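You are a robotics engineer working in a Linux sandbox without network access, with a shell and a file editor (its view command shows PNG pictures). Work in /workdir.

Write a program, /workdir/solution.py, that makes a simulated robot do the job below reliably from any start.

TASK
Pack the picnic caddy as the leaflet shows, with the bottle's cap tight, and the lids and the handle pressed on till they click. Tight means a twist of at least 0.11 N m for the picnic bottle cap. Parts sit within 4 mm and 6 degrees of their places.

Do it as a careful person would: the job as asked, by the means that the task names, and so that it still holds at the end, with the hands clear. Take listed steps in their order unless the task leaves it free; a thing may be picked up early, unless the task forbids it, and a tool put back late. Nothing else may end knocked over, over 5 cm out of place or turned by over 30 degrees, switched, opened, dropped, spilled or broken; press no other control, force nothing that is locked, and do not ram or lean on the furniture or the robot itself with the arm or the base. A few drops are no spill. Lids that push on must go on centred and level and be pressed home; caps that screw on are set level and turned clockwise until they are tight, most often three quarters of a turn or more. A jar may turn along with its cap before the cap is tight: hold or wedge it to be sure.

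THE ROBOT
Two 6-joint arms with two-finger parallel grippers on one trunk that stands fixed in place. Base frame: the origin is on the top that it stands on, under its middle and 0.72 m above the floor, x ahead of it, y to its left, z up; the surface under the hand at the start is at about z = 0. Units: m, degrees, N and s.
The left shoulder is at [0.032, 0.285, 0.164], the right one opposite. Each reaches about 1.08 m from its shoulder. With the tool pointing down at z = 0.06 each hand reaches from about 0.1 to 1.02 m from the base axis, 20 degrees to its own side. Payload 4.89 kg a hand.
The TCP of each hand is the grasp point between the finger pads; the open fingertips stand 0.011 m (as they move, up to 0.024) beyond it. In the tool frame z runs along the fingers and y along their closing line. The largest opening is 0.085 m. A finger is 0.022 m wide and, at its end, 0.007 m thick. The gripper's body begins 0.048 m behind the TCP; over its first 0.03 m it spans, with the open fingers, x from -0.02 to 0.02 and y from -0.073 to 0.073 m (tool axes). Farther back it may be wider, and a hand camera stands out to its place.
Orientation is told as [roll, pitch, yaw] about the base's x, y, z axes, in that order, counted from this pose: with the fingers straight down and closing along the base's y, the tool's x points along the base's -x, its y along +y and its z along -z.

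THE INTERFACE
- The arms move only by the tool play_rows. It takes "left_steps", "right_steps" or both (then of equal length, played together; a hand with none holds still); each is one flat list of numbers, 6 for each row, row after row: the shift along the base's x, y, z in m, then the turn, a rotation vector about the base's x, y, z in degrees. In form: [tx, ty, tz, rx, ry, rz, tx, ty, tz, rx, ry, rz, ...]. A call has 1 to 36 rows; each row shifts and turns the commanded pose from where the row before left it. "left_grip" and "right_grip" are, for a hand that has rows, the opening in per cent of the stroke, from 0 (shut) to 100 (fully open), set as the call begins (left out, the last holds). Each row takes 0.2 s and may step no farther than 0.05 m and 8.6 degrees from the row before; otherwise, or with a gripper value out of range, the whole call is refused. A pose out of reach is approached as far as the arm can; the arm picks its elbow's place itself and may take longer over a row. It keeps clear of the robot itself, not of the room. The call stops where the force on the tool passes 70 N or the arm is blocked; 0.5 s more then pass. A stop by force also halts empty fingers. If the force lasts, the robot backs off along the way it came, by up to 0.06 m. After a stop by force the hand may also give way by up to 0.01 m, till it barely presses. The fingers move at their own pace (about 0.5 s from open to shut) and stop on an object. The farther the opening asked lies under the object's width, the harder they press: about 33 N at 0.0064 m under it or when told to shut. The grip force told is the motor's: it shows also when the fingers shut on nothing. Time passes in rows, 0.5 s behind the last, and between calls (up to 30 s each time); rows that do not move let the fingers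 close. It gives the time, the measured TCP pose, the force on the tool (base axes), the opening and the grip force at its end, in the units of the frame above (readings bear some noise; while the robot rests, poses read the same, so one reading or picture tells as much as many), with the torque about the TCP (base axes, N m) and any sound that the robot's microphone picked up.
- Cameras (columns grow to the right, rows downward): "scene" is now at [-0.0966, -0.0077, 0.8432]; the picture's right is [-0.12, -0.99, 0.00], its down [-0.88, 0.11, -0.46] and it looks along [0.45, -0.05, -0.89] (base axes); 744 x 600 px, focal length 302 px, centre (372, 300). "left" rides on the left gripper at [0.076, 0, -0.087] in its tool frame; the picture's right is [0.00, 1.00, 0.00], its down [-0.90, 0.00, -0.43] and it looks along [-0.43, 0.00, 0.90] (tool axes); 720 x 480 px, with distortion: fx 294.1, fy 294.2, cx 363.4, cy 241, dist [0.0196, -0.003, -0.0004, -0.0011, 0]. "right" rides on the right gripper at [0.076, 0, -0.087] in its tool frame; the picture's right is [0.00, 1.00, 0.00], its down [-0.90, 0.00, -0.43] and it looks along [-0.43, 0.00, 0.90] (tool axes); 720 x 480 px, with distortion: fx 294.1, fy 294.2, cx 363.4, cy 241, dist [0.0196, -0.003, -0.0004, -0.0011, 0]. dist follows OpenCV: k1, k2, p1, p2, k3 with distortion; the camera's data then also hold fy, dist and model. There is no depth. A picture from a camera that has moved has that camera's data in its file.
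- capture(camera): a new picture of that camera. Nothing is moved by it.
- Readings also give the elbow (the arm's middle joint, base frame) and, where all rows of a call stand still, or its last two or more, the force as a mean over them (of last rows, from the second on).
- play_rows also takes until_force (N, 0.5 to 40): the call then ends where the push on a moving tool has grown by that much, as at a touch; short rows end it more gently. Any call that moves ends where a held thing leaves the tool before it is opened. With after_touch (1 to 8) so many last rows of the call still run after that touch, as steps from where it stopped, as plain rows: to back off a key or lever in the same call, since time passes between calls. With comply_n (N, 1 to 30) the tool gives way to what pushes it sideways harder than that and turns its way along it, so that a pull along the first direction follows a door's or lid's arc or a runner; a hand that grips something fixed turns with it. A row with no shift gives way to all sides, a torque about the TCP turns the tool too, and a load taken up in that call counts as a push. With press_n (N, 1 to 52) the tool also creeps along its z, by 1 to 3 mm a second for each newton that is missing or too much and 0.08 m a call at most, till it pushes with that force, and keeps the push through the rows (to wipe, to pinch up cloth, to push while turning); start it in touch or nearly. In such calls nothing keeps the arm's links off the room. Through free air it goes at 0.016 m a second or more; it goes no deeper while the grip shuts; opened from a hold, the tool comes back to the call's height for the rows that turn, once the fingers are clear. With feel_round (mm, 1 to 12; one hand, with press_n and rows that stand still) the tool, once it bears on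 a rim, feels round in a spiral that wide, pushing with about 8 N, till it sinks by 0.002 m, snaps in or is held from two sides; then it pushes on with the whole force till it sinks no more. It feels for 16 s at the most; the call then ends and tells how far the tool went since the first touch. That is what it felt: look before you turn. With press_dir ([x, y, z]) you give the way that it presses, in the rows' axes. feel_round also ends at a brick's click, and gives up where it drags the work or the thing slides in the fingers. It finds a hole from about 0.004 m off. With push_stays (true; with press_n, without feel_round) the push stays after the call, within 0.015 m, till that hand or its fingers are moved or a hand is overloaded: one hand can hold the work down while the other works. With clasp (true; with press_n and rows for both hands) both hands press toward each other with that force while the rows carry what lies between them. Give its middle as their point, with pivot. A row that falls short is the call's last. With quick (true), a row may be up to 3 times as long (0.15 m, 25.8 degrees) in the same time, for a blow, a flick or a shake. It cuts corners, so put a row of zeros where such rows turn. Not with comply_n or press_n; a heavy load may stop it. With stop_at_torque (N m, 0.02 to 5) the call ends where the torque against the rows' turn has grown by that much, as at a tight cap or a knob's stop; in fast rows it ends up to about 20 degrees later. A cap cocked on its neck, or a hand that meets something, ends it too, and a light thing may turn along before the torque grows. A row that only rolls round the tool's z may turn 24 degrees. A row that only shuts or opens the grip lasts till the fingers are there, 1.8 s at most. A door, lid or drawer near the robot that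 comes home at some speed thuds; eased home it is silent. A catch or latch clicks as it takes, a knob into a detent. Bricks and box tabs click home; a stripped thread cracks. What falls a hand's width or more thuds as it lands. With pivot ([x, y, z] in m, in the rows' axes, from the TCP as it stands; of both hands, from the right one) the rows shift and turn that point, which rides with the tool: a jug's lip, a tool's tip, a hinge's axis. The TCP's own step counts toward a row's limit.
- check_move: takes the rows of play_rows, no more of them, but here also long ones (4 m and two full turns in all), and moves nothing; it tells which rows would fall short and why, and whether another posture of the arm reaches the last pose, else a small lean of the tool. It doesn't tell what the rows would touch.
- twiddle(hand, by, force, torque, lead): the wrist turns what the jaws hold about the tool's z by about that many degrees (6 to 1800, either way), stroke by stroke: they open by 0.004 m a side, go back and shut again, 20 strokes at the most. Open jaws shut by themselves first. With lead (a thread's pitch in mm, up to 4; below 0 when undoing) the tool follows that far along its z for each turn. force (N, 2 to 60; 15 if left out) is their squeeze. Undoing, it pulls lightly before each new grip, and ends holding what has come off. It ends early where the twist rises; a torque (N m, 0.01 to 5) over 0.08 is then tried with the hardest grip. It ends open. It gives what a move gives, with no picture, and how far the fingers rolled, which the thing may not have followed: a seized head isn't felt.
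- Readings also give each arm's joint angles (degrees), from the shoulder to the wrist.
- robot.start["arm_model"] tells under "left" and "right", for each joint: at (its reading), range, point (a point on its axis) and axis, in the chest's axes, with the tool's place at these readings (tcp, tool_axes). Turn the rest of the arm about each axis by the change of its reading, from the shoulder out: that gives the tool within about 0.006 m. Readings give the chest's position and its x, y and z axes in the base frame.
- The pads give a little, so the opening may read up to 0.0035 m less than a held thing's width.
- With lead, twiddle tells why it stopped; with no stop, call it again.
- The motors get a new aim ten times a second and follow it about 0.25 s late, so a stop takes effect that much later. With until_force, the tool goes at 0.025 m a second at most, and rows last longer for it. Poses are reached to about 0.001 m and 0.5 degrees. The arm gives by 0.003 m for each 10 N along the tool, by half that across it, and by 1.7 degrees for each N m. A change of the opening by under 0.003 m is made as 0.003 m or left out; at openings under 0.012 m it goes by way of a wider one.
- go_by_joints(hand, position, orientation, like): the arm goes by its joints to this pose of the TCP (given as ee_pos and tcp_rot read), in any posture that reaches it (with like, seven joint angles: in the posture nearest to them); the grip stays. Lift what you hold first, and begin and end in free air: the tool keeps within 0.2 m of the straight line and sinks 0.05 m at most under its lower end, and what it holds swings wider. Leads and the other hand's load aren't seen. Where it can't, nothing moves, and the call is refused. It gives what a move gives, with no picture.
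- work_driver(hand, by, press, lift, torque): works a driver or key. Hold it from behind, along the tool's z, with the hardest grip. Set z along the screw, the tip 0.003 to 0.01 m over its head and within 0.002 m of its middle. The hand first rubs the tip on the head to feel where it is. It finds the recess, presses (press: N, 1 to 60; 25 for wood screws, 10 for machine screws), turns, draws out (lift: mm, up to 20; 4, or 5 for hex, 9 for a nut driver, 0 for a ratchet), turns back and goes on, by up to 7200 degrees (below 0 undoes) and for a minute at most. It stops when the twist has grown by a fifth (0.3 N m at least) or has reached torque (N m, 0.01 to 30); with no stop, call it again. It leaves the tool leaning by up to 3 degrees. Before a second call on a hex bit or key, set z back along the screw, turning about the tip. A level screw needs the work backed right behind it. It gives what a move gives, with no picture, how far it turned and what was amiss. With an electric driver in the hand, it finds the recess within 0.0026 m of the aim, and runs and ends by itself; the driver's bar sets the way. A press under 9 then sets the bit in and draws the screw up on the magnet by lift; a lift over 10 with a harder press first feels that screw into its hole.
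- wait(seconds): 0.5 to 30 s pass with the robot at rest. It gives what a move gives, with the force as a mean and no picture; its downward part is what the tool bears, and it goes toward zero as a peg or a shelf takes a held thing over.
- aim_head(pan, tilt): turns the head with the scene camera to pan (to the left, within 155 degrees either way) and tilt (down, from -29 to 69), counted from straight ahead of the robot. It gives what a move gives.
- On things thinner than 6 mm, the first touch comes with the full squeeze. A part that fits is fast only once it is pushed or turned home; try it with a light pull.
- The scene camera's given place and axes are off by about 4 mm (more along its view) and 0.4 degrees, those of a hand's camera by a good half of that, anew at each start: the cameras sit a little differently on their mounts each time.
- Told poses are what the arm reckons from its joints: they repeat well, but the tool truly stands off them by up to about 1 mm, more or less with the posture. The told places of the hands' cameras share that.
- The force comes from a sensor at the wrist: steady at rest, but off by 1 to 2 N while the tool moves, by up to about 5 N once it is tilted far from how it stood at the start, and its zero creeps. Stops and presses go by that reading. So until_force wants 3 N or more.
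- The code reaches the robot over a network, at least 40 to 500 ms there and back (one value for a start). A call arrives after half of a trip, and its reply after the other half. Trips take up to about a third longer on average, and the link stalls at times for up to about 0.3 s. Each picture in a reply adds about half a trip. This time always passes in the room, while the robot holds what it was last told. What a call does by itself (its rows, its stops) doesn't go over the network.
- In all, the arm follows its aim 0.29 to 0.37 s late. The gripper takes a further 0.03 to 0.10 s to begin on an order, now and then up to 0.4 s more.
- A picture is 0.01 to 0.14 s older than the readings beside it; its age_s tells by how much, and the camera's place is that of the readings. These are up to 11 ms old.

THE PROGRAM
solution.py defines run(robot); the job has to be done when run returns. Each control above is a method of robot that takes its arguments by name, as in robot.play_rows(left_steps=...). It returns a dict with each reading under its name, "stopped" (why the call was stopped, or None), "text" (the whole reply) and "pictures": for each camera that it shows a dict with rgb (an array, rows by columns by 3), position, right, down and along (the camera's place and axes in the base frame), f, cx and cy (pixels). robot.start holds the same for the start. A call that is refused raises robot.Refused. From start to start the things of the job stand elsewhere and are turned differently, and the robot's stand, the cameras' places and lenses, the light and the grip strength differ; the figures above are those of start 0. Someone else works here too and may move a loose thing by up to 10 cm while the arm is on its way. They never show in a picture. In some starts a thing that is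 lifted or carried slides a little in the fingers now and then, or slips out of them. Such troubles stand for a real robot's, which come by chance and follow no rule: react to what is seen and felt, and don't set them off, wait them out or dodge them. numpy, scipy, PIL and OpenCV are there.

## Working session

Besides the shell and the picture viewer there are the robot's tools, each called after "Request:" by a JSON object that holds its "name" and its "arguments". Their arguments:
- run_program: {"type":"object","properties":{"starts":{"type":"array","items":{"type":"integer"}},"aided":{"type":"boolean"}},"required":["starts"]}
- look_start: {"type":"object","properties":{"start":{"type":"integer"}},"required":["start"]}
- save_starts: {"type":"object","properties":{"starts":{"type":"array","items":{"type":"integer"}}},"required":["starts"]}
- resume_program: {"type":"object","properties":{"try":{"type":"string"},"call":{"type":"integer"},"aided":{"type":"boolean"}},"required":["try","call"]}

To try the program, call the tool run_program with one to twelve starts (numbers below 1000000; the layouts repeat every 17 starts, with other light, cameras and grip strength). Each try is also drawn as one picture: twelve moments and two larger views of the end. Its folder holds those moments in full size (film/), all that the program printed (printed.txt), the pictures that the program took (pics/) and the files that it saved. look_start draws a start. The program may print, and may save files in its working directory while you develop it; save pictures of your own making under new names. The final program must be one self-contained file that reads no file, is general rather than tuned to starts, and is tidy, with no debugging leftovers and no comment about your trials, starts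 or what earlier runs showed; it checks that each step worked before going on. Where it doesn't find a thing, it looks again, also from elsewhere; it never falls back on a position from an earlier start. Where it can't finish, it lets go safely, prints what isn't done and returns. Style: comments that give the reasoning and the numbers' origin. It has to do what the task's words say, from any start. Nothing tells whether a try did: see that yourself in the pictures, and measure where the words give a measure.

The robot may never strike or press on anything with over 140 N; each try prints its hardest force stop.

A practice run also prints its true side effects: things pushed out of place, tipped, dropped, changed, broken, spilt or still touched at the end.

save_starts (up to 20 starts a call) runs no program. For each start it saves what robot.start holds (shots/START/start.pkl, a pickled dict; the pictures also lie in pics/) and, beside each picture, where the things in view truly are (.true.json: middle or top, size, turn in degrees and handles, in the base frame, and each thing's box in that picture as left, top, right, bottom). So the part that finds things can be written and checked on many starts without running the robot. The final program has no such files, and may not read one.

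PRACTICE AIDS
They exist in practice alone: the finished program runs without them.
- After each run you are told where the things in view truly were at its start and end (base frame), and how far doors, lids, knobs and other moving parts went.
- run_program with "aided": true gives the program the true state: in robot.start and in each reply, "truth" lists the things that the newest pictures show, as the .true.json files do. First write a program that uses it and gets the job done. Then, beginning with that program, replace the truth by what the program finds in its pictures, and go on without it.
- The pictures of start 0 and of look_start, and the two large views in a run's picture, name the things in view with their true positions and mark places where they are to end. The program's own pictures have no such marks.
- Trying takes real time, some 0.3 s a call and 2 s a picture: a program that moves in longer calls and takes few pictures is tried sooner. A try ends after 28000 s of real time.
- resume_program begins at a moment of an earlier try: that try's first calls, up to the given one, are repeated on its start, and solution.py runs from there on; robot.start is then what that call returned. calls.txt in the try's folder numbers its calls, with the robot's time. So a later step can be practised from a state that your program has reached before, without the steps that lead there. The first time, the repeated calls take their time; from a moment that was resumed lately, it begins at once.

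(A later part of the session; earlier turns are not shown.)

```bash
cd /workdir && cat src/30_room.py src/40_plan.py; cat dev/hook.py
```

```text
# ======================================================================================
# Clearance and paths
# ======================================================================================
def box_points(x, y, z):
    """Points on the surface of a box (ranges in m), at most 14 mm apart."""
    axes = [np.linspace(low, high, int((high - low) / 0.014) + 2) for low, high in (x, y, z)]
    grid = np.stack(np.meshgrid(*axes), -1).reshape(-1, 3)
    return grid[((grid == grid.min(0)) | (grid == grid.max(0))).any(1)]


def gripper_boxes(opening):
    """The gripper as boxes in the tool's frame: those of the two pads, then all the others.
    The task's figures are completed by pictures of one hand taken with the other."""
    face, tip = opening / 2, tip_reach(opening)
    span = 0.063 + 0.012 * opening / STROKE

    def both_sides(x, y, z):
        return [(x, y, z), (x, (-y[1], -y[0]), z)]

    pads = (both_sides((-0.011, 0.011), (face, face + 0.007), (tip - 0.006, tip))
            + both_sides((-0.011, 0.011), (face, face + 0.013), (tip - 0.038, tip - 0.006)))
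    rest = both_sides((-0.02, 0.02), (face, face + 0.033), (tip - 0.062, tip - 0.038))  # knuckles
    rest += [((-0.02, 0.02), (-span, span), (-0.09, tip - 0.062)),  # links and palm
             ((0.065, 0.105), (-0.021, 0.021), (-0.117, -0.078)),  # camera
             ((-0.058, -0.03), (-0.017, 0.017), (-0.122, -0.082))]  # box across from the camera
    return pads, rest


@functools.lru_cache(maxsize=64)
def gripper_points(opening):
    return [np.vstack([box_points(*box) for box in boxes]) for boxes in gripper_boxes(opening)]


def along_links(links):
    """Middles and radii of balls that fill an arm's links, from the shoulder on."""
    counts = {1: 5, 2: 10, 3: 5, 4: 11, 5: 5, 6: 4, 7: 6}  # enough for a ball every 40 to 50 mm
    index = np.repeat(list(counts), list(counts.values()))
    share = np.concatenate([np.linspace(0, 1, n) for n in counts.values()])[:, None]
    return links[:, index, 0] * (1 - share) + links[:, index, 1] * share, LINK_RADII[index], index


def capsule_distance(points, ends, radius):
    """Distance of points (N x P x 3) from a capsule, or from one capsule for each N."""
    start, axis = ends[..., None, 0, :], ends[..., None, 1, :] - ends[..., None, 0, :]
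    offset = points - start
    share = np.clip((offset * axis).sum(-1) / (axis * axis).sum(-1), 0, 1)
    return np.linalg.norm(offset - share[..., None] * axis, axis=-1) - radius


# The robot's own head post as capsules: foot, bracket, pole and head.
POST = [(np.array(ends), radius) for ends, radius in (
    ([[0, 0, 0], [0, 0, 0.04]], 0.052), ([[-0.12, 0, 0.09], [0.05, 0, 0.09]], 0.033),
    ([[-0.012, 0, 0.1], [-0.165, 0, 0.79]], 0.022), ([[-0.17, 0, 0.85], [-0.12, 0, 0.85]], 0.09))]


def arm_capsules(hand, joints):
    """An idle arm as capsules; fat ones stand for its gripper and camera."""
    poses, links = arm_chain(hand, joints)
    gripper = [([[0, -0.045, -0.06], [0, 0.045, -0.06]], 0.04), ([[0, -0.04, 0], [0, 0.04, 0]], 0.025),
               ([[-0.04, 0, -0.1], [0.085, 0, -0.1]], 0.033)]
    return list(zip(links[0], LINK_RADII)) + [(apply(poses[0], ends), radius) for ends, radius in gripper]


def carried(poses, points):
    """Points of the tool's frame in the base frame, for each of the poses."""
    return points @ poses[:, :3, :3].transpose(0, 2, 1) + poses[:, None, :3, 3]


class Sweep:
    """Judges postures of one arm: with this opening and load, among these things and capsules."""

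    # What the models may be off by: the pads are known best, the arms' housings worst.
    HAND_DOUBT, ARM_DOUBT, ROBOT_DOUBT = 0.003, 0.008, 0.012
    AMPLE = 0.025  # more room than this earns nothing
    CRUISE = 0.09  # hands and loads cross over the tallest tub, in case someone has moved it

    def __init__(self, hand, things, capsules, opening=STROKE, load=None):
        self.hand, self.things, self.capsules, self.load = hand, things, capsules, load
        self.pads, self.body = gripper_points(round(opening, 3))

    def slack(self, joints):
        """Spare room (N x 5) of the pads, the rest of the hand, the arm and the load among the
        things, and of all these against the robot itself."""
        poses, links = arm_chain(self.hand, joints)
        balls, radii, index = along_links(links)
        pads, body = carried(poses, self.pads), carried(poses, self.body)
        load = pads if self.load is None else carried(poses, self.load)
        groups = [(pads, 0.0), (body, self.HAND_DOUBT), (balls, radii + self.ARM_DOUBT), (load, 0.0)]
        slack = np.full((len(poses), 5), self.AMPLE)
        for column, (points, size) in enumerate(groups):
            for thing in self.things:
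                gaps = thing.distance(points, np.max(size) + self.AMPLE) - size
                slack[:, column] = np.minimum(slack[:, column], gaps.min(1))
        for column in (1, 2):
            points, size = groups[column]
            slack[:, column] = np.minimum(slack[:, column], (points[..., 2] - size).min(1))
        # Pads and loads work right at the table, so for them it only counts once they are in it.
        for column in (0, 3):
            lowest = groups[column][0][..., 2].min(1)
            slack[:, column] = np.where(lowest < 0.0015, lowest - 0.0015, slack[:, column])
        hand = np.concatenate([pads[:, ::3], body[:, ::2], load[:, ::5]], 1)
        points = np.concatenate([hand, balls], 1)
        sizes = np.r_[np.zeros(hand.shape[1]), radii]
        gaps = [(capsule_distance(points, *capsule) - sizes).min(1) for capsule in self.capsules]
        outer = np.r_[np.ones(hand.shape[1], bool), index >= 6]  # what can meet the arm's own links
        for link in range(3):
            gaps.append((capsule_distance(points[:, outer], links[:, link], LINK_RADII[link]) - sizes[outer]).min(1))
        gaps.append(capsule_distance(hand, links[:, 4], LINK_RADII[4]).min(1))
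        slack[:, 4] = np.minimum(np.min(gaps, 0) - self.ROBOT_DOUBT, self.AMPLE)
        return slack

    def strain(self, joints):
        """For each posture 0 with ample room, growing as it shrinks, infinite with none."""
        slack = self.slack(joints)
        return np.where(slack.min(1) > 0, ((1 - slack / self.AMPLE) ** 2).sum(1), np.inf)

    def route(self, start, goal, vias=()):
        """A path of joint angles from start to goal, or None: straight up, across by the joints
        and straight down. Low ones are preferred, since a load then has least to fall."""
        ends = arm_chain(self.hand, [start, goal])[0]
        hanging = np.vstack([self.pads, self.body] + ([] if self.load is None else [self.load]))
        lowest = self.CRUISE + (ends[:, 2, 3] - carried(ends, hanging)[..., 2].min(1)).max()
        least = np.minimum(self.slack([start, goal]).min(0), 0) - 0.001  # it may begin in a tight spot
        for via in [()] + [(joints,) for joints in vias]:
            best, best_cost = None, np.inf
            for height in max(lowest, ends[:, 2, 3].min()) + np.arange(0, 0.42, 0.05):
                (up, up_ok), (down, down_ok) = (solve_joints(self.hand, upright_line(end, height)) for end in ends)
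                if not (up_ok[1:].all() and down_ok[1:].all()):
                    break
                up[0], down[0] = start, goal
                path = fine_path(self.hand, np.vstack([up, *via, down[::-1]]))
                cost = len(path) / 100
                if cost > best_cost:
                    break
                slack = self.slack(path)
                cost += ((1 - slack / self.AMPLE) ** 2).sum() / 20
                if cost < best_cost and (slack > least).all():
                    best, best_cost = path, cost
            if best is not None:
                return best
        return None


def upright_line(pose, height):
    """Poses from this one straight up to that height."""
    rise = max(height - pose[2, 3], 0.0)
    return np.array([shifted(pose, step * UP) for step in np.linspace(0, rise, int(np.ceil(rise / 0.03)) + 1)])


def fine_path(hand, corners):
    """Joint angles along straight lines between the corners, so close together that the tool
    and the wrist step by about 15 mm or 5 degrees at most."""
    poses, links = arm_chain(hand, corners)
    path = [corners[0]]
    for i, (start, end) in enumerate(itertools.pairwise(corners)):
        swing = np.radians(abs(end - start)[0]) * np.linalg.norm(links[i:i + 2, 7, 0] - links[0, 0, 1], axis=1).max()
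        shift = np.linalg.norm(poses[i + 1, :3, 3] - poses[i, :3, 3])
        count = int(np.ceil(max(max(swing, shift) / 0.015, abs(end - start).max() / 5, 1)))
        path.extend(np.linspace(start, end, count + 1)[1:])


def posture(hand_turn, reach, height, roll=0.0):
    """Joint angles with the first and the last joint as given and the tool pointing down, so far
    out from the arm's base and so high."""
    offset = SHOULDER_OUT - ELBOW_BACK + WRIST_OUT
    joints = solve_joints("right", frame([ARM_BASE[0] + reach, ARM_BASE[1] + offset, height], TOOL_DOWN))[0][0]
    joints[0], joints[5] = hand_turn, roll
    return joints


# ======================================================================================
# Choosing a hand and a grip
# ======================================================================================
class Grip:
    """A way to hold a part: where it is so wide (mm), with the pads' lowest corner so high on it
    (mm), the tool leaning about the closing line (above 0: the camera's side sinks)."""

    def __init__(self, width, low, lean, spins, cost):
        self.width, self.low, self.lean, self.spins = width * MM, low * MM, lean, spins
        self.cost = cost + abs(lean) / (25 if lean > 0 else 18)  # plumb is best, and sees best
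        self.approach = min(self.width + 0.022, STROKE)
        self.release = min(self.width + 0.012, STROKE)

    def tool(self, spin):
        """The tool's pose in the part's frame: the part's axis passes 8 mm behind the fingertips."""
        axes = rot_z(spin) @ rot_y(-self.lean) @ TOOL_DOWN
        lean = np.radians(self.lean)
        touch = (self.low + 0.008 * np.cos(lean) + 0.011 * abs(np.sin(lean))) * UP
        return frame(touch - (tip_reach(self.width - 0.002) - 0.008) * axes[:, 2], axes)


def grips(width, low, leans, spins=np.arange(0, 360, 10), cost=0.0):
    return [Grip(width, low, lean, spins, cost) for lean in sorted({*leans, *(-lean for lean in leans)})]


# Parts are taken near their top, so that the pads stay over the caddy when they are home. The
# grips at 45 degrees also serve to stand a part up that lies on its side.
GRIPS = {
    "bottle": grips(32, 147, (0, 20, 40)) + grips(56, 88, (45, 60), cost=0.5),
    "cap": grips(41, 5, (0, 15, 30, 45)),
    "beaker": grips(54, 46, (0, 20, 45)),
    "small tub": grips(42, 36, (0, 20, 45)),
    "medium tub": grips(48, 42, (0, 20, 45)),
    "large tub": grips(54, 50, (0, 20, 45)),
    "small lid": grips(49, 3, (0, 15, 30)),
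    "medium lid": grips(55, 3, (0, 15, 30)),
    "large lid": grips(61, 3, (0, 15, 30)),
    "fork": grips(4, 108, (0, 10, 20, 30), (0, 180)),
    "spoon": grips(6, 106, (0, 10, 20, 30), (0, 180)),
    "handle": grips(11.5, 184, (0, 10, 20, 30), (0, 180)),
}
HOVER = 0.055  # over a grip: the fingertips clear the part by 30 mm and the camera sees all of it


class Plan:
    """One hand's tool poses at the part and at its goal, and the paths that lead there."""

    def __init__(self, part, hand, grip, pick, place, cost):
        self.part, self.hand, self.grip, self.pick, self.place, self.cost = part, hand, grip, pick, place, cost
        self.park = self.approach = self.onward = None  # filled in by find_paths


def pose_strain(hand, things, capsules, poses, stages):
    """The worst strain of each tool pose over stages of (height above it, opening)."""
    total = np.zeros(len(poses))
    for rise, opening in stages:
        live = np.flatnonzero(np.isfinite(total))
        joints, reachable = solve_joints(hand, [shifted(pose, rise * UP) for pose in poses[live]])
        total[live[~reachable]] = np.inf
        if reachable.any():
            strain = Sweep(hand, things, capsules, opening).strain(joints[reachable])
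            # Spare range on every joint leaves room for the corrections that a close look asks for.
            spare = np.minimum(joints - JOINT_LOW, JOINT_HIGH - joints)[reachable].min(1)
            strain += np.maximum(1 - spare / 12, 0)
            total[live[reachable]] = np.maximum(total[live[reachable]], strain)
    return total


def foot_is_hidden(part, tool, things):
    """Whether the camera of a hand that holds a flat part cannot see the edges of its foot."""
    stem = part.shape[0]
    edges = np.array([[1, 0, 0], [-1, 0, 0]]) * stem.half_x[0]
    return hidden(apply(part.pose, edges), apply(tool, CAMERA_PLACE), things + [part]).all()


def transfer_plans(things, part, goal, rise, choices=None):
    """The ways to take the part to the goal pose, which it enters from so high above, with one
    of the choices of grip; the best come first."""
    others = [thing for thing in things if thing is not part]
    plans = []
    for hand, grip in itertools.product(HANDS, choices or GRIPS[part.kind]):
        if lean_of(part.pose) > 45 > abs(grip.lean):
            continue
        tools = np.array([grip.tool(spin) for spin in grip.spins])
        picks, places = part.pose @ tools, goal @ tools
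        fixed = POST + arm_capsules(OTHER[hand], np.zeros(6))[:1]  # of the other arm, just its column
        pick_strain = pose_strain(hand, others, fixed, picks, [(0, grip.approach), (0, grip.width), (HOVER, STROKE)])
        if np.isinf(pick_strain).all():
            continue
        place_strain = pose_strain(hand, others, fixed, places, [(0, grip.release), (rise, grip.width)])
        if part.is_round:  # its turn about its own axis is free, so each end takes its best
            pairs = itertools.product(spread_best(pick_strain), spread_best(place_strain))
        else:  # the slots leave half a millimetre, so the foot has to be steered by sight
            pairs = zip(range(len(tools)), range(len(tools)))
            waiting = Thing(part.kind, shifted(goal, rise * UP))
            place_strain += [1.5 * foot_is_hidden(waiting, waiting.pose @ tool, others) for tool in tools]
        for i, j in pairs:
            # A short reach makes for a stiff and true arm, and leaves the other one in peace.
            reach = sum(np.linalg.norm(pose[:2, 3] - (ARM_BASE * MIRROR[hand])[:2]) for pose in (picks[i], places[j]))
            cost = pick_strain[i] + place_strain[j] + grip.cost + reach
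            plans.append(Plan(part, hand, grip, picks[i], places[j], cost))
    return sorted((plan for plan in plans if np.isfinite(plan.cost)), key=lambda plan: plan.cost)


def smoothed(strain):
    """The strain of each spin with a little of its neighbours', which favours the middle of a free range."""
    return strain + 0.1 * sum(np.roll(np.minimum(strain, 4), step) for step in (-2, -1, 1, 2))


def spread_best(strain):
    """The best of 36 spins, and the best that is at least 60 degrees from it."""
    score = smoothed(strain)
    first = score.argmin()
    far = abs(wrap(10.0 * (np.arange(len(score)) - first))) >= 60
    return first, np.where(far, score, np.inf).argmin()


PARK_REACH, PARK_HEIGHT = 0.2, 0.7  # an idle hand waits folded up, above the other arm's wrist
DETOURS = [posture(turn, reach, height) for reach, height in ((0.4, 0.45), (0.25, 0.6)) for turn in (0, 40, -40)]


def find_paths(plan, things, joints, rise):
    """Fills in the path that takes the other arm out of the way, the one to the hover over the
    part and the one from the part to its goal. Tells whether there are such paths."""
    part, hand, idle, grip = plan.part, plan.hand, OTHER[plan.hand], plan.grip
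    others = [thing for thing in things if thing is not part]
    stops = [shifted(plan.pick, HOVER * UP), plan.pick, shifted(plan.place, rise * UP), plan.place]
    stops = solve_joints(hand, stops)[0]
    load = apply(np.linalg.inv(plan.pick) @ part.pose, part.skin)
    turn, roll = joints[idle][[0, 5]]
    parks = [posture(to, PARK_REACH, PARK_HEIGHT, roll) for to in np.r_[turn, np.arange(-110, 50, 15)]]
    costs = [Sweep(hand, [], arm_capsules(idle, park), grip.approach).strain(stops).max()
             + Sweep(idle, things, POST).strain([park])[0] + abs(park[0] - turn) / 400
             + max(park[0] + 20, 0) / 100 for park in parks]  # turned outward it is least in the way
    for index in np.argsort(costs)[:4]:
        if np.isinf(costs[index]):
            break
        capsules = POST + arm_capsules(idle, parks[index])
        plan.park = Sweep(idle, things, POST + arm_capsules(hand, joints[hand])).route(joints[idle], parks[index])
        if plan.park is None:
            continue
        plan.approach = Sweep(hand, things, capsules).route(joints[hand], stops[0], DETOURS)
        if plan.approach is None:
            continue
        carry = Sweep(hand, others, capsules, grip.width, load).route(stops[0], stops[2], DETOURS)
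        if carry is not None:
            plan.onward = np.vstack([stops[1], carry, stops[3]])
            return True
    return False
import pickle,time,re
KIND={'picnic caddy':'caddy','small picnic tub':'small tub','medium picnic tub':'medium tub','large picnic tub':'large tub','picnic bottle':'bottle','picnic beaker':'beaker','picnic fork':'fork','picnic spoon':'spoon','small tub lid':'small lid','medium tub lid':'medium lid','large tub lid':'large lid','picnic bottle cap':'cap','caddy handle':'handle','leaflet':'leaflet','picnic gift box':'gift box'}
np.set_printoptions(precision=2,suppress=True,linewidth=200)
LOG=open('log.txt','w'); SHOTS=[]; T0=time.time()
def log(*a): print(*a,file=LOG,flush=True)
class Spy:
    def __init__(s,r): s.r=r; s.start=r.start; s.Refused=r.Refused; s.n=RESUME['n'] if RESUME else 0; s.last=r.start; s.truth=[]; s.tag=''
    def __getattr__(s,name):
        def f(**a):
            s.n+=1; r=getattr(s.r,name)(**a)
            if name=='capture':
                c=a['camera']; p=dict(r['pictures'][c]); p['rgb']=cv2.imencode('.png',p['rgb'])[1]
                s.truth=[dict(t,kind=KIND.get(t['name'])) for t in r.get('truth') or []]
                SHOTS.append(dict(cam=c,tag=s.tag,pic=p,state={k:v for k,v in s.last.items() if k not in('pictures','text','truth','arm_model')},truth=s.truth,n=s.n))
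                log(f'#{s.n} capture {c} shot{len(SHOTS)-1}')
            elif name!='check_move':
                s.last=r; h=a.get('hand') or ('left' if 'left_steps' in a else 'right')
                o={k:(round(v,3) if isinstance(v,float) else v) for k,v in a.items() if 'steps' not in k and k!='hand'}
                extra={k:v for k,v in r.items() if k not in s.start and k not in('truth','taken') and 'mean' not in k and 'joints allow' not in k}
                log(f"#{s.n} t={r['time_s']:.0f} {name[:5]} {h[0]} n={len(a.get(h+'_steps',[]))//6} {o or ''} p={np.array(r[h+'_ee_pos'])*1000} F={np.array(r[h+'_force'])} T={np.array(r[h+'_ft_torque'])} w={r[h+'_grip_width']*1000:.1f}/{r[h+'_finger_force']:.0f}",'STOP '+r['stopped'][:60] if r['stopped'] else '',{k:v for k,v in extra.items() if 'stopped' not in k} or '',np.array(r[h+'_mean force']) if h+'_mean force' in r and 'press_n' in a else '')
                for l in r['text'].split('\n'):
                    if not re.match(r'(time_s|left_|right_|chest|head pan|truth|\w+ joints allow)',l) and l.strip() and len(l)<400 and not l.startswith('stopped') and l.split(':')[0] not in extra: log('     |',l)
            return r
        return f
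_fit=fit
def fit(thing,views,things,doubt,*a,**k):
    r=_fit(thing,views,things,doubt,*a,**k)
    if len(views)==1 or k.get('calibrate'):
        B=k.get('basis') if k.get('basis') is not None else (a[1] if len(a)>1 else thing.pose)
        m=apply(r[0],thing.height/2*UP); d=(m-thing.middle)@B[:3,:3]*1000
        rv=Rotation.from_matrix(r[0][:3,:3]@thing.pose[:3,:3].T).as_rotvec(degrees=True)@B[:3,:3]
        tr=[(m-np.array(t['centre']))*1000 for t in SPY.truth if t['kind']==thing.kind]
        if r[2]: log(f'     fit {thing.kind} d={d} r={rv} share={r[1]:.2f} n={r[2]}',f'err={min(tr,key=np.linalg.norm).round(1)}' if tr else '')
        if len(views)==1: SHOTS[-1].setdefault('fits',[]).append(dict(kind=thing.kind,before=thing.pose,after=r[0],doubt=doubt,basis=B,share=r[1],n=r[2])); SHOTS[-1]['seat']=views[0].camera.seat; SHOTS[-1]['things']=[(t.kind,t.pose) for t in things]
    return r
_run=run
def run(robot):
    global SPY
    SPY=Spy(robot)
    try: _run(SPY)
    finally:
        pickle.dump(dict(shots=SHOTS,truth=[]),open('data.pkl','wb')); print(f'calls {SPY.n} shots {len(SHOTS)} sim {SPY.last["time_s"]:.0f}s real {time.time()-T0:.0f}s')

def dump_state(table,k):
    T=table.things
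    pickle.dump(dict(loose=[(t.kind,t.pose) for t in table.loose],packed=[(t.kind,t.pose,s) for t,s in table.packed.items()],fixtures=[(t.kind,t.pose) for t in table.fixtures],
      seats={h:c.seat for h,c in table.arms.cameras.items()},greys={h:c.greys for h,c in table.arms.cameras.items()},n=SPY.n,k=k,fast=[t.kind for t in table.fast]),open(f'state{k}.pkl','wb'))
def load_state(table):
    R=RESUME
    if 'things' in R: R=dict(R,loose=[t for t in R['things'] if t[0] not in('rack','wall')],fixtures=[t for t in R['things'] if t[0] in('rack','wall')],packed=[],k=0)
    table.loose=[Thing(*t) for t in R['loose']]; table.fixtures=[Thing(*t) for t in R['fixtures']]; table.packed={Thing(k,p):s for k,p,s in R['packed']}
    for h,c in table.arms.cameras.items(): c.seat=R['seats'][h]; c.greys=R['greys'][h]
    table.fast={t for t in table.packed if t.kind in R.get('fast',['cap'])}

DEVOFF=np.zeros(3)
def tr(arms,h,*kinds):
    if 'truth' in SPY.last: arms.look(h); log('    true',[(t['kind'],t['centre'],t['yaw'],t['tilt'],t['foot_top_z']) for t in SPY.truth if t['kind'] in kinds])
```

```bash
cd /workdir && cat src/10_kin.py; cat sm; cat dev/show.py; cat dev/ed.py
```

```text
# ======================================================================================
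# Arm geometry
# ======================================================================================
# Lengths are read off robot.start["arm_model"]. They are given for the right arm; the left
# one is its mirror image in y and has the same joint readings. Angles are in degrees.
ARM_BASE = np.array([0.06, -0.42, 0.164])  # where the first two joint axes cross
UPPER_ARM, FOREARM = 0.425, 0.392
SHOULDER_OUT, ELBOW_BACK, WRIST_OUT = 0.138, 0.131, 0.127  # steps along the second joint's axis
WRIST_DROP, WRIST_TO_TCP = 0.100, 0.2422
# The told ranges less a few degrees; the elbow and the fifth joint are also kept away from
# the stretched postures, in which the arm could not follow straight rows.
JOINT_LOW = np.array([-160.0, -80.0, 14.0, -55.0, 15.0, -171.0])
JOINT_HIGH = np.array([160.0, 105.0, 160.0, 260.0, 165.0, 171.0])
HANDS = ("left", "right")
OTHER = {"left": "right", "right": "left"}
MIRROR = {"left": np.array([1.0, -1.0, 1.0]), "right": np.ones(3)}
UP = np.array([0.0, 0.0, 1.0])
TOOL_DOWN = np.diag([-1.0, 1.0, -1.0])  # the tool's axes at roll = pitch = yaw = 0
STROKE = 0.085
CAMERA_PLACE = np.array([0.076, 0.0, -0.087])  # in the tool's frame


def rot_z(degrees):
    return Rotation.from_euler("z", degrees, degrees=True).as_matrix()


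def rot_y(degrees):
    return Rotation.from_euler("y", degrees, degrees=True).as_matrix()


def frame(position=(0, 0, 0), axes=np.eye(3)):
    """A pose as a 4 x 4 matrix."""
    pose = np.eye(4)
    pose[:3, :3], pose[:3, 3] = axes, position
    return pose


def shifted(pose, shift):
    """The pose moved along the base's axes."""
    return frame(pose[:3, 3] + shift, pose[:3, :3])


def apply(pose, points):
    return np.asarray(points) @ pose[:3, :3].T + pose[:3, 3]


def yaw_of(pose):
    return np.degrees(np.arctan2(pose[1, 0], pose[0, 0]))


def lean_of(pose):
    """Angle between a part's axis and the vertical."""
    return np.degrees(np.arccos(np.clip(pose[2, 2], -1, 1)))


def wrap(degrees):
    return (degrees + 180.0) % 360.0 - 180.0


def unit(vectors):
    return vectors / np.maximum(np.linalg.norm(vectors, axis=-1, keepdims=True), 1e-12)


def arm_chain(hand, joints):
    """For rows of joint angles: the tool poses, and the links as capsules (ends, radii)."""
    q = np.radians(np.atleast_2d(joints))
    sin, cos = np.sin(q), np.cos(q)
    zero = np.zeros(len(q))
    ahead = np.stack([cos[:, 0], sin[:, 0], zero], 1)
    side = np.stack([-sin[:, 0], cos[:, 0], zero], 1)

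    def leaning(angle):
        return np.sin(angle)[:, None] * ahead + np.cos(angle)[:, None] * UP

    base = ARM_BASE + 0 * ahead
    shoulder = base + SHOULDER_OUT * side
    elbow = shoulder + UPPER_ARM * leaning(q[:, 1])
    forearm = elbow - ELBOW_BACK * side
    wrist1 = forearm + FOREARM * leaning(q[:, 1] + q[:, 2])
    wrist2 = wrist1 + WRIST_OUT * side
    pitch = q[:, 1] + q[:, 2] - q[:, 3]
    out = leaning(pitch + np.pi / 2)
    wrist3 = wrist2 + WRIST_DROP * out
    z = -sin[:, 4:5] * leaning(pitch) + cos[:, 4:5] * side
    x = -cos[:, 5:6] * out - sin[:, 5:6] * np.cross(z, out)
    mirror = MIRROR[hand]
    poses = np.tile(np.eye(4), (len(q), 1, 1))
    poses[:, :3, :3] = np.stack([x, np.cross(z, x), z], 2) * mirror[:, None] * mirror
    poses[:, :3, 3] = (wrist3 + WRIST_TO_TCP * z) * mirror
    links = [(base - 0.16 * UP, base + 0.01 * UP), (base, shoulder + 0.02 * side), (shoulder, elbow),
             (elbow + 0.02 * side, forearm), (forearm, wrist1), (wrist1 - 0.02 * side, wrist2),
             (wrist2 - 0.02 * out, wrist3), (wrist3 - 0.02 * z, wrist3 + 0.13 * z)]
    return poses, np.array(links).transpose(2, 0, 1, 3) * mirror


# Radii of the links in arm_chain's order (column, shoulder, upper arm, elbow, forearm and the
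# three wrist housings), measured in the cameras' pictures.
LINK_RADII = np.array([0.070, 0.062, 0.055, 0.062, 0.044, 0.042, 0.042, 0.040])


def solve_joints(hand, poses):
    """Joint angles (elbow up) for tool poses, and whether each is within reach and range."""
    poses = np.reshape(poses, (-1, 4, 4))
    mirror = MIRROR[hand]
    x, z = poses[:, :3, 0] * mirror, poses[:, :3, 2] * mirror
    wrist3 = poses[:, :3, 3] * mirror - WRIST_TO_TCP * z - ARM_BASE
    offset = SHOULDER_OUT - ELBOW_BACK + WRIST_OUT
    radius = np.hypot(wrist3[:, 0], wrist3[:, 1])
    q1 = np.arctan2(wrist3[:, 1], wrist3[:, 0]) - np.arcsin(offset / np.maximum(radius, offset))
    ahead = np.stack([np.cos(q1), np.sin(q1), 0 * q1], 1)
    side = np.cross(UP, ahead)
    q5 = np.arccos(np.clip((z * side).sum(1), -1, 1))
    pitch = np.arctan2(-(z * ahead).sum(1), -z[:, 2])
    out = np.cos(pitch)[:, None] * ahead - np.sin(pitch)[:, None] * UP
    wrist2 = wrist3 - WRIST_DROP * out
    far, high = (wrist2 * ahead).sum(1), wrist2[:, 2]
    bend = (far ** 2 + high ** 2 - UPPER_ARM ** 2 - FOREARM ** 2) / (2 * UPPER_ARM * FOREARM)
    q3 = np.arccos(np.clip(bend, -1, 1))
    q2 = np.arctan2(far, high) - np.arctan2(FOREARM * np.sin(q3), UPPER_ARM + FOREARM * np.cos(q3))
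    q6 = np.arctan2(-(x * np.cross(z, out)).sum(1), -(x * out).sum(1))
    joints = np.degrees(np.stack([q1, q2, q3, q2 + q3 - pitch, q5, q6], 1))
    joints[:, 0] = wrap(joints[:, 0])
    # Close to the first joint's axis a short step of the tool asks for a wide swing of the arm.
    reachable = (radius > offset + 0.03) & ((joints > JOINT_LOW) & (joints < JOINT_HIGH)).all(1)
    return joints, reachable


def tip_reach(opening):
    """How far the fingertips stand beyond the TCP. They swing on 57.5 mm links, which gives
    the told 11 mm when open and 24 mm when shut."""
    return np.sqrt(0.0575 ** 2 - (0.037 - (STROKE - opening) / 2) ** 2) - 0.033
#!/bin/bash
# sm run : one line per step
for d in runs/$1*; do echo "-- $d"; sed 's/  */ /g; s/\[ /[/g; s/ \]/]/g; s/'"'"'//g' $d/log.txt | awk '
/^==/ {if(l) print l; l=$0; sub(/== (pack )?(the )?/,"",l); next}
/^ plan/ {l=l" <"substr($2,1,1)$4">"; next}
/^ short/ {gsub(/[\[\]]/,""); l=l" z"int($4+($4>0?0.5:-0.5)); next}
/^ cap turned/ {l=l" turned "int($3)" sank "substr($5,1,4)" T"$NF; next}
/feel_round/ {l=l" FEEL"}
/heard: / {match($0,/heard: [a-z, ]*/); h=substr($0,RSTART+7,RLENGTH-7); f=""; if(match($0,/press_n: [0-9]*/)) f="@"substr($0,RSTART+9,RLENGTH-9); l=l" ("h f")"}
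/left the tool/ {l=l" LEFT"}
/^SETBACK/ {l=l" !!"substr($0,9,60)}
END {print l}' | paste -sd';' | fold -w 2000; done
# show.py run idx[:fit] ... : crops round the fitted thing with outline before(cyan)/after(magenta)
from vis import *
def crop_fit(s,k=None,sc=3,w=480,h=480,plain=False,at=None):
    cams={x:Camera() for x in HANDS}
    if 'seat' in s: cams[s['cam']].seat=s['seat']
    v=mkview(s,cams); F=s.get('fits',[]); T=[Thing(f['kind'],f['after']) for f in (F if k is None else [F[i] for i in k])]
    allT=T+[Thing(kk,p) for kk,p in s.get('things',[]) if kk not in [t.kind for t in T]]
    c=(T[0].middle if at is None else apply(T[0].pose,at*UP)) if T else apply(tool_of(s['state'],s['cam']),[0,0,0.06])
    return overlay(v,allT,sc,(c,w,h),only=[Thing('wall',np.eye(4))] if plain or not T else T,mask=False)
if __name__=='__main__':
    d=load(glob.glob('/workdir/runs/'+sys.argv[1]+'*')[0])['shots']
    if len(sys.argv)==2: print([(i,s['tag'],len(s.get('fits',[]))) for i,s in enumerate(d)])
    else:
        ims=[]
        for a in sys.argv[2:]:
            i,*k=a.split(':'); ims.append(crop_fit(d[int(i)],[int(x) for x in k[0].split(',')] if k and k[0] else None,plain=len(k)>1))
        sheet(ims,min(len(ims),3),'/tmp/a.png')
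def sub(p,old,new):
    p='/workdir/src/'+p+'.py'; s=open(p).read(); assert s.count(old)==1,(p,old[:50],s.count(old)); open(p,'w').write(s.replace(old,new))
def between(p,a,b,new):
    p='/workdir/src/'+p+'.py'; s=open(p).read(); assert s.count(a)==1,(a,s.count(a)); i=s.index(a); j=s.index(b,i) if b else len(s); open(p,'w').write(s[:i]+new+s[j:])
```

```bash
cd /workdir && ls runs runs/019_start7 | head -60; grep -n "== pack the handle" -A70 runs/019_start7/log.txt | cut -c1-210 | head -90
```

```text
runs:
002_start13
003_start0
004_start0
004_start12
005_start1
005_start2
005_start3
005_start4
005_start5
005_start6
005_start7
005_start8
005_start9
006_start10
006_start11
006_start13
006_start14
006_start15
006_start16
006_start17
006_start29
007_start1
008_start10
009_start12
009_start15
010_start15
011_start15
012_start15
013_start15
014_start15
015_start15
016_start15
017_start15
018_start15
019_start2
019_start3
019_start6
019_start7

runs/019_start7:
calls.txt
data.pkl
film
film.png
log.txt
pics
printed.txt
solution.py
state10.pkl
state11.pkl
state12.pkl
state13.pkl
state14.pkl
state15.pkl
state16.pkl
state17.pkl
state18.pkl
state2.pkl
state4.pkl
1329:== pack the handle
1330-#690 t=1320 play_ l n=4  p=[291.  488.1 699.7] F=[-1.1  0.8 -0.9] T=[-0.11 -0.18  0.  ] w=61.6/0   
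1331-     off [ 0.03  0.22 -0.3 ]
1332-#691 t=1321 play_ r n=2 {'right_grip': 100.0} p=[240.9  21.9 133.7] F=[0.3 1.2 0.6] T=[-0.2   0.08 -0.01] w=85.3/0   
1333-     off [ 0.   0.  -0.1]
1334-   plan right lean 10 cost 1.23
1335-#693 t=1326 play_ r n=16  p=[ 418.6 -352.5  270. ] F=[0.7 1.5 1. ] T=[-0.25  0.12  0.05] w=85.3/0   
1336-     off [-0.07  0.48 -0.04]
1337-#694 capture right shot120
1338-     fit handle d=[ 0.    0.21 -0.  ] r=[-0.36  0.   -0.1 ] share=0.74 n=70 err=[-1.1 -0.6 -2.8]
1339-#695 t=1328 play_ r n=3  p=[ 419.5 -352.7  254.6] F=[0.4 1.  0.9] T=[-0.18  0.09  0.06] w=85.3/0   
1340-     off [-0.07  0.28 -0.44]
1341-#696 capture right shot121
1342-     fit handle d=[ 0.    0.32 -0.  ] r=[ 0.11 -0.    0.07] share=0.78 n=69 err=[-0.8 -0.6 -2.8]
1343-#697 t=1331 play_ r n=9 {'until_force': 6, 'right_grip': 39.412} p=[ 419.6 -352.8  215.8] F=[1.  1.2 1.6] T=[-0.22  0.17  0.07] w=33.5/0   
1344-     off [-0.08  0.18  0.76]
1345-#698 t=1333 play_ r n=2 {'right_grip': 4.118} p=[ 419.7 -352.8  215.9] F=[0.7 1.1 3.9] T=[-0.15  0.2   0.07] w=10.8/29   
1346-     off [0.06 0.09 0.48]
1347-#699 t=1336 play_ r n=8  p=[ 419.4 -352.7  271.1] F=[0.9 0.3 0.6] T=[-0.08  0.16  0.04] w=10.8/29   
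1348-     off [-0.3  0.1  0.2]
1349-#701 t=1343 play_ r n=27  p=[313.1 -27.6 301. ] F=[0.8 1.  0.5] T=[-0.19  0.15  0.03] w=10.8/29   
1350-     off [-0.    0.27  0.03]
1351-#702 capture right shot122
1352-     fit handle d=[-1.85 -0.49  0.16] r=[-0.01 -0.6  -0.02] share=0.80 n=53 err=[ 1.  -0.9 -2.5]
1353-     fit caddy d=[0.2  0.38 0.02] r=[0. 0. 0.] share=0.79 n=107 err=[-0.5 -1.4 -0.9]
1354-#703 t=1346 play_ r n=8 {'until_force': 8} p=[312.4 -27.4 261.1] F=[0.2 1.1 0.8] T=[-0.2   0.07  0.02] w=10.8/28   
1355-     off [0.17 0.28 0.21]
1356-#704 capture right shot123
1357-     fit caddy d=[-0.05 -0.16 -0.01] r=[0.   0.   0.04] share=0.79 n=97 err=[-0.4 -1.3 -0.9]
1358-#705 t=1348 play_ r n=5 {'until_force': 8} p=[312.4 -27.5 251.7] F=[0.8 1.1 0.6] T=[-0.19  0.13  0.03] w=10.8/29   
1359-     off [ 0.11  0.03 -0.18]
1360-#706 t=1350 play_ r n=23 {'until_force': 4} p=[312.6 -27.1 245.3] F=[1.  1.2 1.2] T=[-0.19  0.15  0.03] w=10.8/29 STOP stopped in row 6 (right hand): the force on the tool changed  
1361-   short [-2.29  1.99 29.4 ]
1362-#707 capture right shot124
1363-    true [('caddy', [0.316, -0.027, 0.018], 175.0, 0, [0.0, 0.036]), ('handle', [0.313, -0.026, 0.137], 175.0, 1, [0.035, 0.24])]
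1364-#708 t=1354 play_ r n=8  p=[312.2 -27.5 301.1] F=[0.5 1.9 0.4] T=[-0.3   0.11  0.  ] w=10.8/28   
1365-     off [-0.4 -0.4  0.8]
1366-#709 capture right shot125
1367-     fit handle d=[-1.37 -0.52  0.14] r=[ 0.09 -0.52 -0.01] share=0.81 n=53 err=[ 0.7 -1.4 -1.9]
1368-     fit caddy d=[ 0.37  0.03 -0.01] r=[ 0.    0.   -0.03] share=0.76 n=105 err=[-0.8 -1.3 -0.9]
1369-#710 t=1357 play_ r n=8 {'until_force': 8} p=[312.3 -27.5 260.4] F=[ 0.6  1.5 -0.1] T=[-0.26  0.1   0.03] w=10.8/28   
1370-     off [0.06 0.21 0.08]
1371-#711 capture right shot126
1372-     fit caddy d=[-0.38  0.11  0.03] r=[0.   0.   0.04] share=0.81 n=99 err=[-0.4 -1.4 -0.9]
1373-#712 t=1359 play_ r n=5 {'until_force': 8} p=[312.4 -27.5 251.6] F=[0.7 1.  0.4] T=[-0.18  0.13  0.03] w=10.8/29   
1374-     off [-0.21  0.36  0.24]
1375-#713 t=1361 play_ r n=24 {'until_force': 4} p=[312.3 -27.6 245.6] F=[0.7 1.4 1.5] T=[-0.22  0.13  0.02] w=10.8/29 STOP stopped in row 6 (right hand): the force on the tool changed  
1376-   short [ 0.    0.48 30.25]
1377-#714 capture right shot127
1378-    true [('caddy', [0.316, -0.027, 0.018], 175.0, 0, [0.0, 0.036]), ('handle', [0.315, -0.027, 0.138], 175.0, 0, [0.036, 0.24])]
1379-#715 t=1379 play_ r n=3 {'press_n': 10, 'press_dir': [0, 0, -1], 'feel_round': 3} p=[312.6 -29.  244.6] F=[2.3 1.6 7.2] T=[-0.15  0.02 -0.01] w=10.8/29  {'the right tool went since the first touch': [0.000
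1380-   short [ 2.64  0.24 29.05]
1381-#716 capture right shot128
1382-    true [('caddy', [0.316, -0.027, 0.018], 175.0, 0, [0.0, 0.036]), ('handle', [0.315, -0.028, 0.138], 174.0, 1, [0.036, 0.24])]
1383-#717 t=1382 play_ r n=8  p=[311.9 -30.5 300.3] F=[ 0.6  1.8 -0.3] T=[-0.31  0.09  0.  ] w=10.8/29   
1384-     off [-0.7  -1.5  -0.25]
1385-#718 capture right shot129
1386-     fit handle d=[-0.19 -0.97  0.03] r=[ 0.13 -0.1  -0.02] share=0.80 n=54 err=[ 1.  -1.5 -3. ]
1387-     fit caddy d=[0.22 0.36 0.03] r=[ 0.    0.   -0.01] share=0.81 n=104 err=[-0.6 -1.8 -0.9]
1388-#719 t=1385 play_ r n=8 {'until_force': 8} p=[312.7 -27.9 260.3] F=[0.3 1.9 0.7] T=[-0.32  0.07  0.  ] w=10.8/29   
1389-     off [-0.06 -0.06 -0.39]
1390-#720 capture right shot130
1391-     fit caddy d=[-0.12 -0.26  0.01] r=[ 0.    0.   -0.08] share=0.81 n=97 err=[-0.5 -1.5 -0.8]
1392-#721 t=1388 play_ r n=4 {'until_force': 8} p=[312.8 -28.  250.8] F=[0.5 1.9 0.5] T=[-0.31  0.1   0.  ] w=10.8/29   
1393-     off [-0.1  -0.41 -0.9 ]
1394-#722 t=1390 play_ r n=23 {'until_force': 4} p=[312.9 -28.  244.4] F=[1.3 1.6 1.6] T=[-0.26  0.19  0.03] w=10.8/29 STOP stopped in row 6 (right hand): the force on the tool changed  
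1395-   short [-4.23 -1.07 28.7 ]
1396-#723 capture right shot131
1397-    true [('caddy', [0.316, -0.027, 0.018], 175.0, 0, [0.0, 0.036]), ('handle', [0.313, -0.028, 0.137], 177.0, 2, [0.034, 0.241])]
1398-#724 t=1408 play_ r n=3 {'press_n': 10, 'press_dir': [0, 0, -1], 'feel_round': 3} p=[313.4 -29.9 243.3] F=[1.6 1.9 6.9] T=[-0.16 -0.12 -0.01] w=10.8/28  {'the right tool went since the first touch': [0.000
1399-   short [-1.93 -3.07 28.89]
--
1424:== pack the handle
1425-#736 t=1442 play_ r n=6  p=[312.6 -32.  353.1] F=[0.  1.3 0.1] T=[-0.23  0.03 -0.01] w=10.8/28   
1426-     off [ 0.1 -0.3 -0.3]
1427-#738 t=1444 play_ r n=5  p=[313.6 -28.1 298.6] F=[0.9 1.4 0.5] T=[-0.21  0.17  0.01] w=10.8/28   
1428-     off [ 0.27 -0.17 -0.3 ]
1429-#739 capture right shot137
1430-     fit handle d=[ 0.71  1.42 -0.09] r=[-1.23  0.31  0.04] share=0.82 n=55 err=[ 2.  -1.9 -2.8]
1431-     fit caddy d=[ 0.16  0.03 -0.01] r=[0.   0.   0.02] share=0.80 n=103 err=[-0.5 -1.6 -0.8]
1432-#740 t=1447 play_ r n=8 {'until_force': 8} p=[313.1 -27.5 258.4] F=[0.4 1.5 0.5] T=[-0.24  0.06  0.  ] w=10.8/28   
1433-     off [ 0.05  0.03 -0.45]
1434-#741 capture right shot138
1435-     fit caddy d=[ 0.21 -0.19  0.04] r=[ 0.    0.   -0.02] share=0.76 n=93 err=[-0.7 -1.4 -0.8]
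1436-#742 t=1449 play_ r n=4 {'until_force': 8} p=[312.4 -27.1 249.8] F=[0.2 1.9 0.6] T=[-0.32  0.04 -0.01] w=10.8/29   
1437-     off [-0.46  0.22 -0.09]
1438-#743 t=1451 play_ r n=23 {'until_force': 4} p=[312.5 -27.1 242.7] F=[0.8 1.6 0.9] T=[-0.26  0.09  0.01] w=10.8/28 STOP stopped in row 7 (right hand): the force on the tool changed  
1439-   short [-2.4  -0.31 28.8 ]
1440-#744 capture right shot139
1441-    true [('caddy', [0.316, -0.027, 0.018], 175.0, 0, [0.0, 0.036]), ('handle', [0.312, -0.027, 0.137], 176.0, 2, [0.034, 0.241])]
```

```bash
cd /workdir && for s in 2 3 6 7; do echo "-- $s"; grep -E "^==|^   short|^   plan" runs/019_start$s/log.txt | sed 's/  */ /g; s/== pack the//; s/plan //; s/cost.*//; s/short//' | tr '\n' ' ' | fold -w 2500 | head -3; echo; done
```

```text
-- 2
 bottle  right lean 0    [ 0.65 -0.2 -0.31]  cap  left lean 0    [0.29 0.16 0.06] == tighten the cap  right lean 0   beaker  left lean 0    [-0.11 -1.16 -0.12]  beaker  right lean 0    [ 0.59 0.43 -0.01]  spoon  right lean 0    [ 0.33 0.41 29.58]   [-0.85 -0. 0.16]  fork  right lean 0    [ 0.79 -0.34 29.74]   [ 1.24 0.64 29.91]   [-1.41 0.26 0.01]  small tub  right lean 0    [-0.44 -0.31 -0.09]  medium tub  left lean 0    [-0.06 0.57 0.2 ]  large tub  left lean 0    [ 0.17 0.32 -0.23]  small lid  left lean 0    [ 0.39 -0.3 9.7 ]   [-0.08 0.33 10.24]   [0.58 0.23 0.1 ]  medium lid  right lean 0    [ 0.36 -0.01 1.16]  large lid  right lean 0   large tub  large tub  large tub  large tub 
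-- 3
 bottle  right lean 0    [ 0.12 0.69 -0.35]  cap  right lean 0    [-0.15 0.27 -0.1 ] == tighten the cap  right lean 0   beaker  left lean 0    [ 0.26 -0.06 -0.16]  beaker  right lean 20   beaker  right lean 0    [ 0.35 0.32 -0.05]  spoon  right lean 0    [0.06 0.14 0.09]  fork  right lean 0    [-0.28 0.44 -0.08]  small tub  right lean 0    [-0.06 0.73 0.11]  medium tub  left lean 0    [ 0.08 -0.78 0.14]  large tub  left lean 0    [-0.33 0.67 0.31]  small lid  left lean 0    [ 0.09 -0.29 0.85]  medium lid  right lean 0    [0.32 0.05 0.59]  large lid  right lean 0   large tub  large tub  large tub  large tub 
-- 6
 bottle  right lean 0    [0.29 1.58 0.42]  cap  right lean 0    [0.28 0.38 0.19] == tighten the cap  right lean 0   beaker  right lean 0    [ 1.14 0.11 -0.09]  beaker  left lean 0    [ 0.37 0.08 -0.41]  spoon  right lean 0    [0.57 1.23 0.06]  fork  right lean 0    [-0.64 -0.38 0.16]  small tub  right lean 0    [-0.11 -0.15 0.18]  medium tub  right lean 0    [-0.11 0.02 0.23]  large tub  left lean 0    [-0.41 0.77 0.51]  small lid  left lean 0    [ 0.05 -0.42 1.27]  medium lid  left lean 0    [-0.11 -0.07 10.37]   [0.11 0.26 9.8 ]   [ 1.83 0.78 -0.19]  large lid  left lean 0    [ 0.63 -0.38 1.07]  handle  right lean 10    [ 0.54 -0.97 2.65] 
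-- 7
 bottle  right lean 0    [1.43 0.58 0.21]  cap  right lean 0    [ 0.14 -0.28 12.69]   [ 0.5 0.78 12.26]   [ 2.82 1.01 11.9 ]   [-0.7 0.13 11.66]   [ 2.82 0.91 11.5 ]   [-0.32 0.01 12.25]   [ 0.35 -0.1 -0.2 ] == tighten the cap  right lean 0   beaker  left lean 0    [ 0.28 -0.14 -0.17]  beaker  right lean 0    [ 0.95 -0.46 0.74]  spoon  right lean 0    [ 0.56 -0.18 0.53]  fork  right lean 0    [0.34 0.4 0.39]  small tub  left lean 0    [-0.55 -0.07 0.16]  medium tub  left lean 0    [-0.29 -0.19 0.65]  large tub  right lean 0    [-0.03 0.14 1.01]  small lid  left lean 0    [ 0.01 -0.04 -0.6 ]  medium lid  right lean 0    [-0.39 0.04 1.13]  large lid  right lean 0    [ 0.48 -0.32 0.91]  handle  right lean 10    [-2.29 1.99 29.4 ]   [ 0. 0.48 30.25]   [ 2.64 0.24 29.05]   [-4.23 -1.07 28.7 ]   [-1.93 -3.07 28.89]   [-2.42 -1.57 29.44]   [-1.65 -4.25 29.4 ]  handle   [-2.4 -0.31 28.8 ]   [-0.06 -0.38 29.92]   [ 1.36 -0.84 28.99]   [-0.38 -2.78 29.38]   [ 1.8 -2.24 29.2 ]   [-3.79 -2.78 29.59]   [-1.92 -3.59 28.97]  handle   [-3.1 -2.68 28.91]   [-0.47 -0.35 28.99]   [ 1.09 0.27 29.3 ]   [ 1.29 -3.24 30.77]   [ 3.94 -4.33 29.43]   [-3.35 0. 28.29]   [-1.22 -2.74 29.4 ]  handle   [ 0.03 -0.18 35.66]   [-0.05 -0.52 29.61]   [-0.37 -0.3 29.19]   [ 2.65 -3.56 24.3 ]   [ 3.83 -4.76 29.39]   [-1.18 -0.63 28.53]   [ 0.91 -3.1 29.31] 
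```

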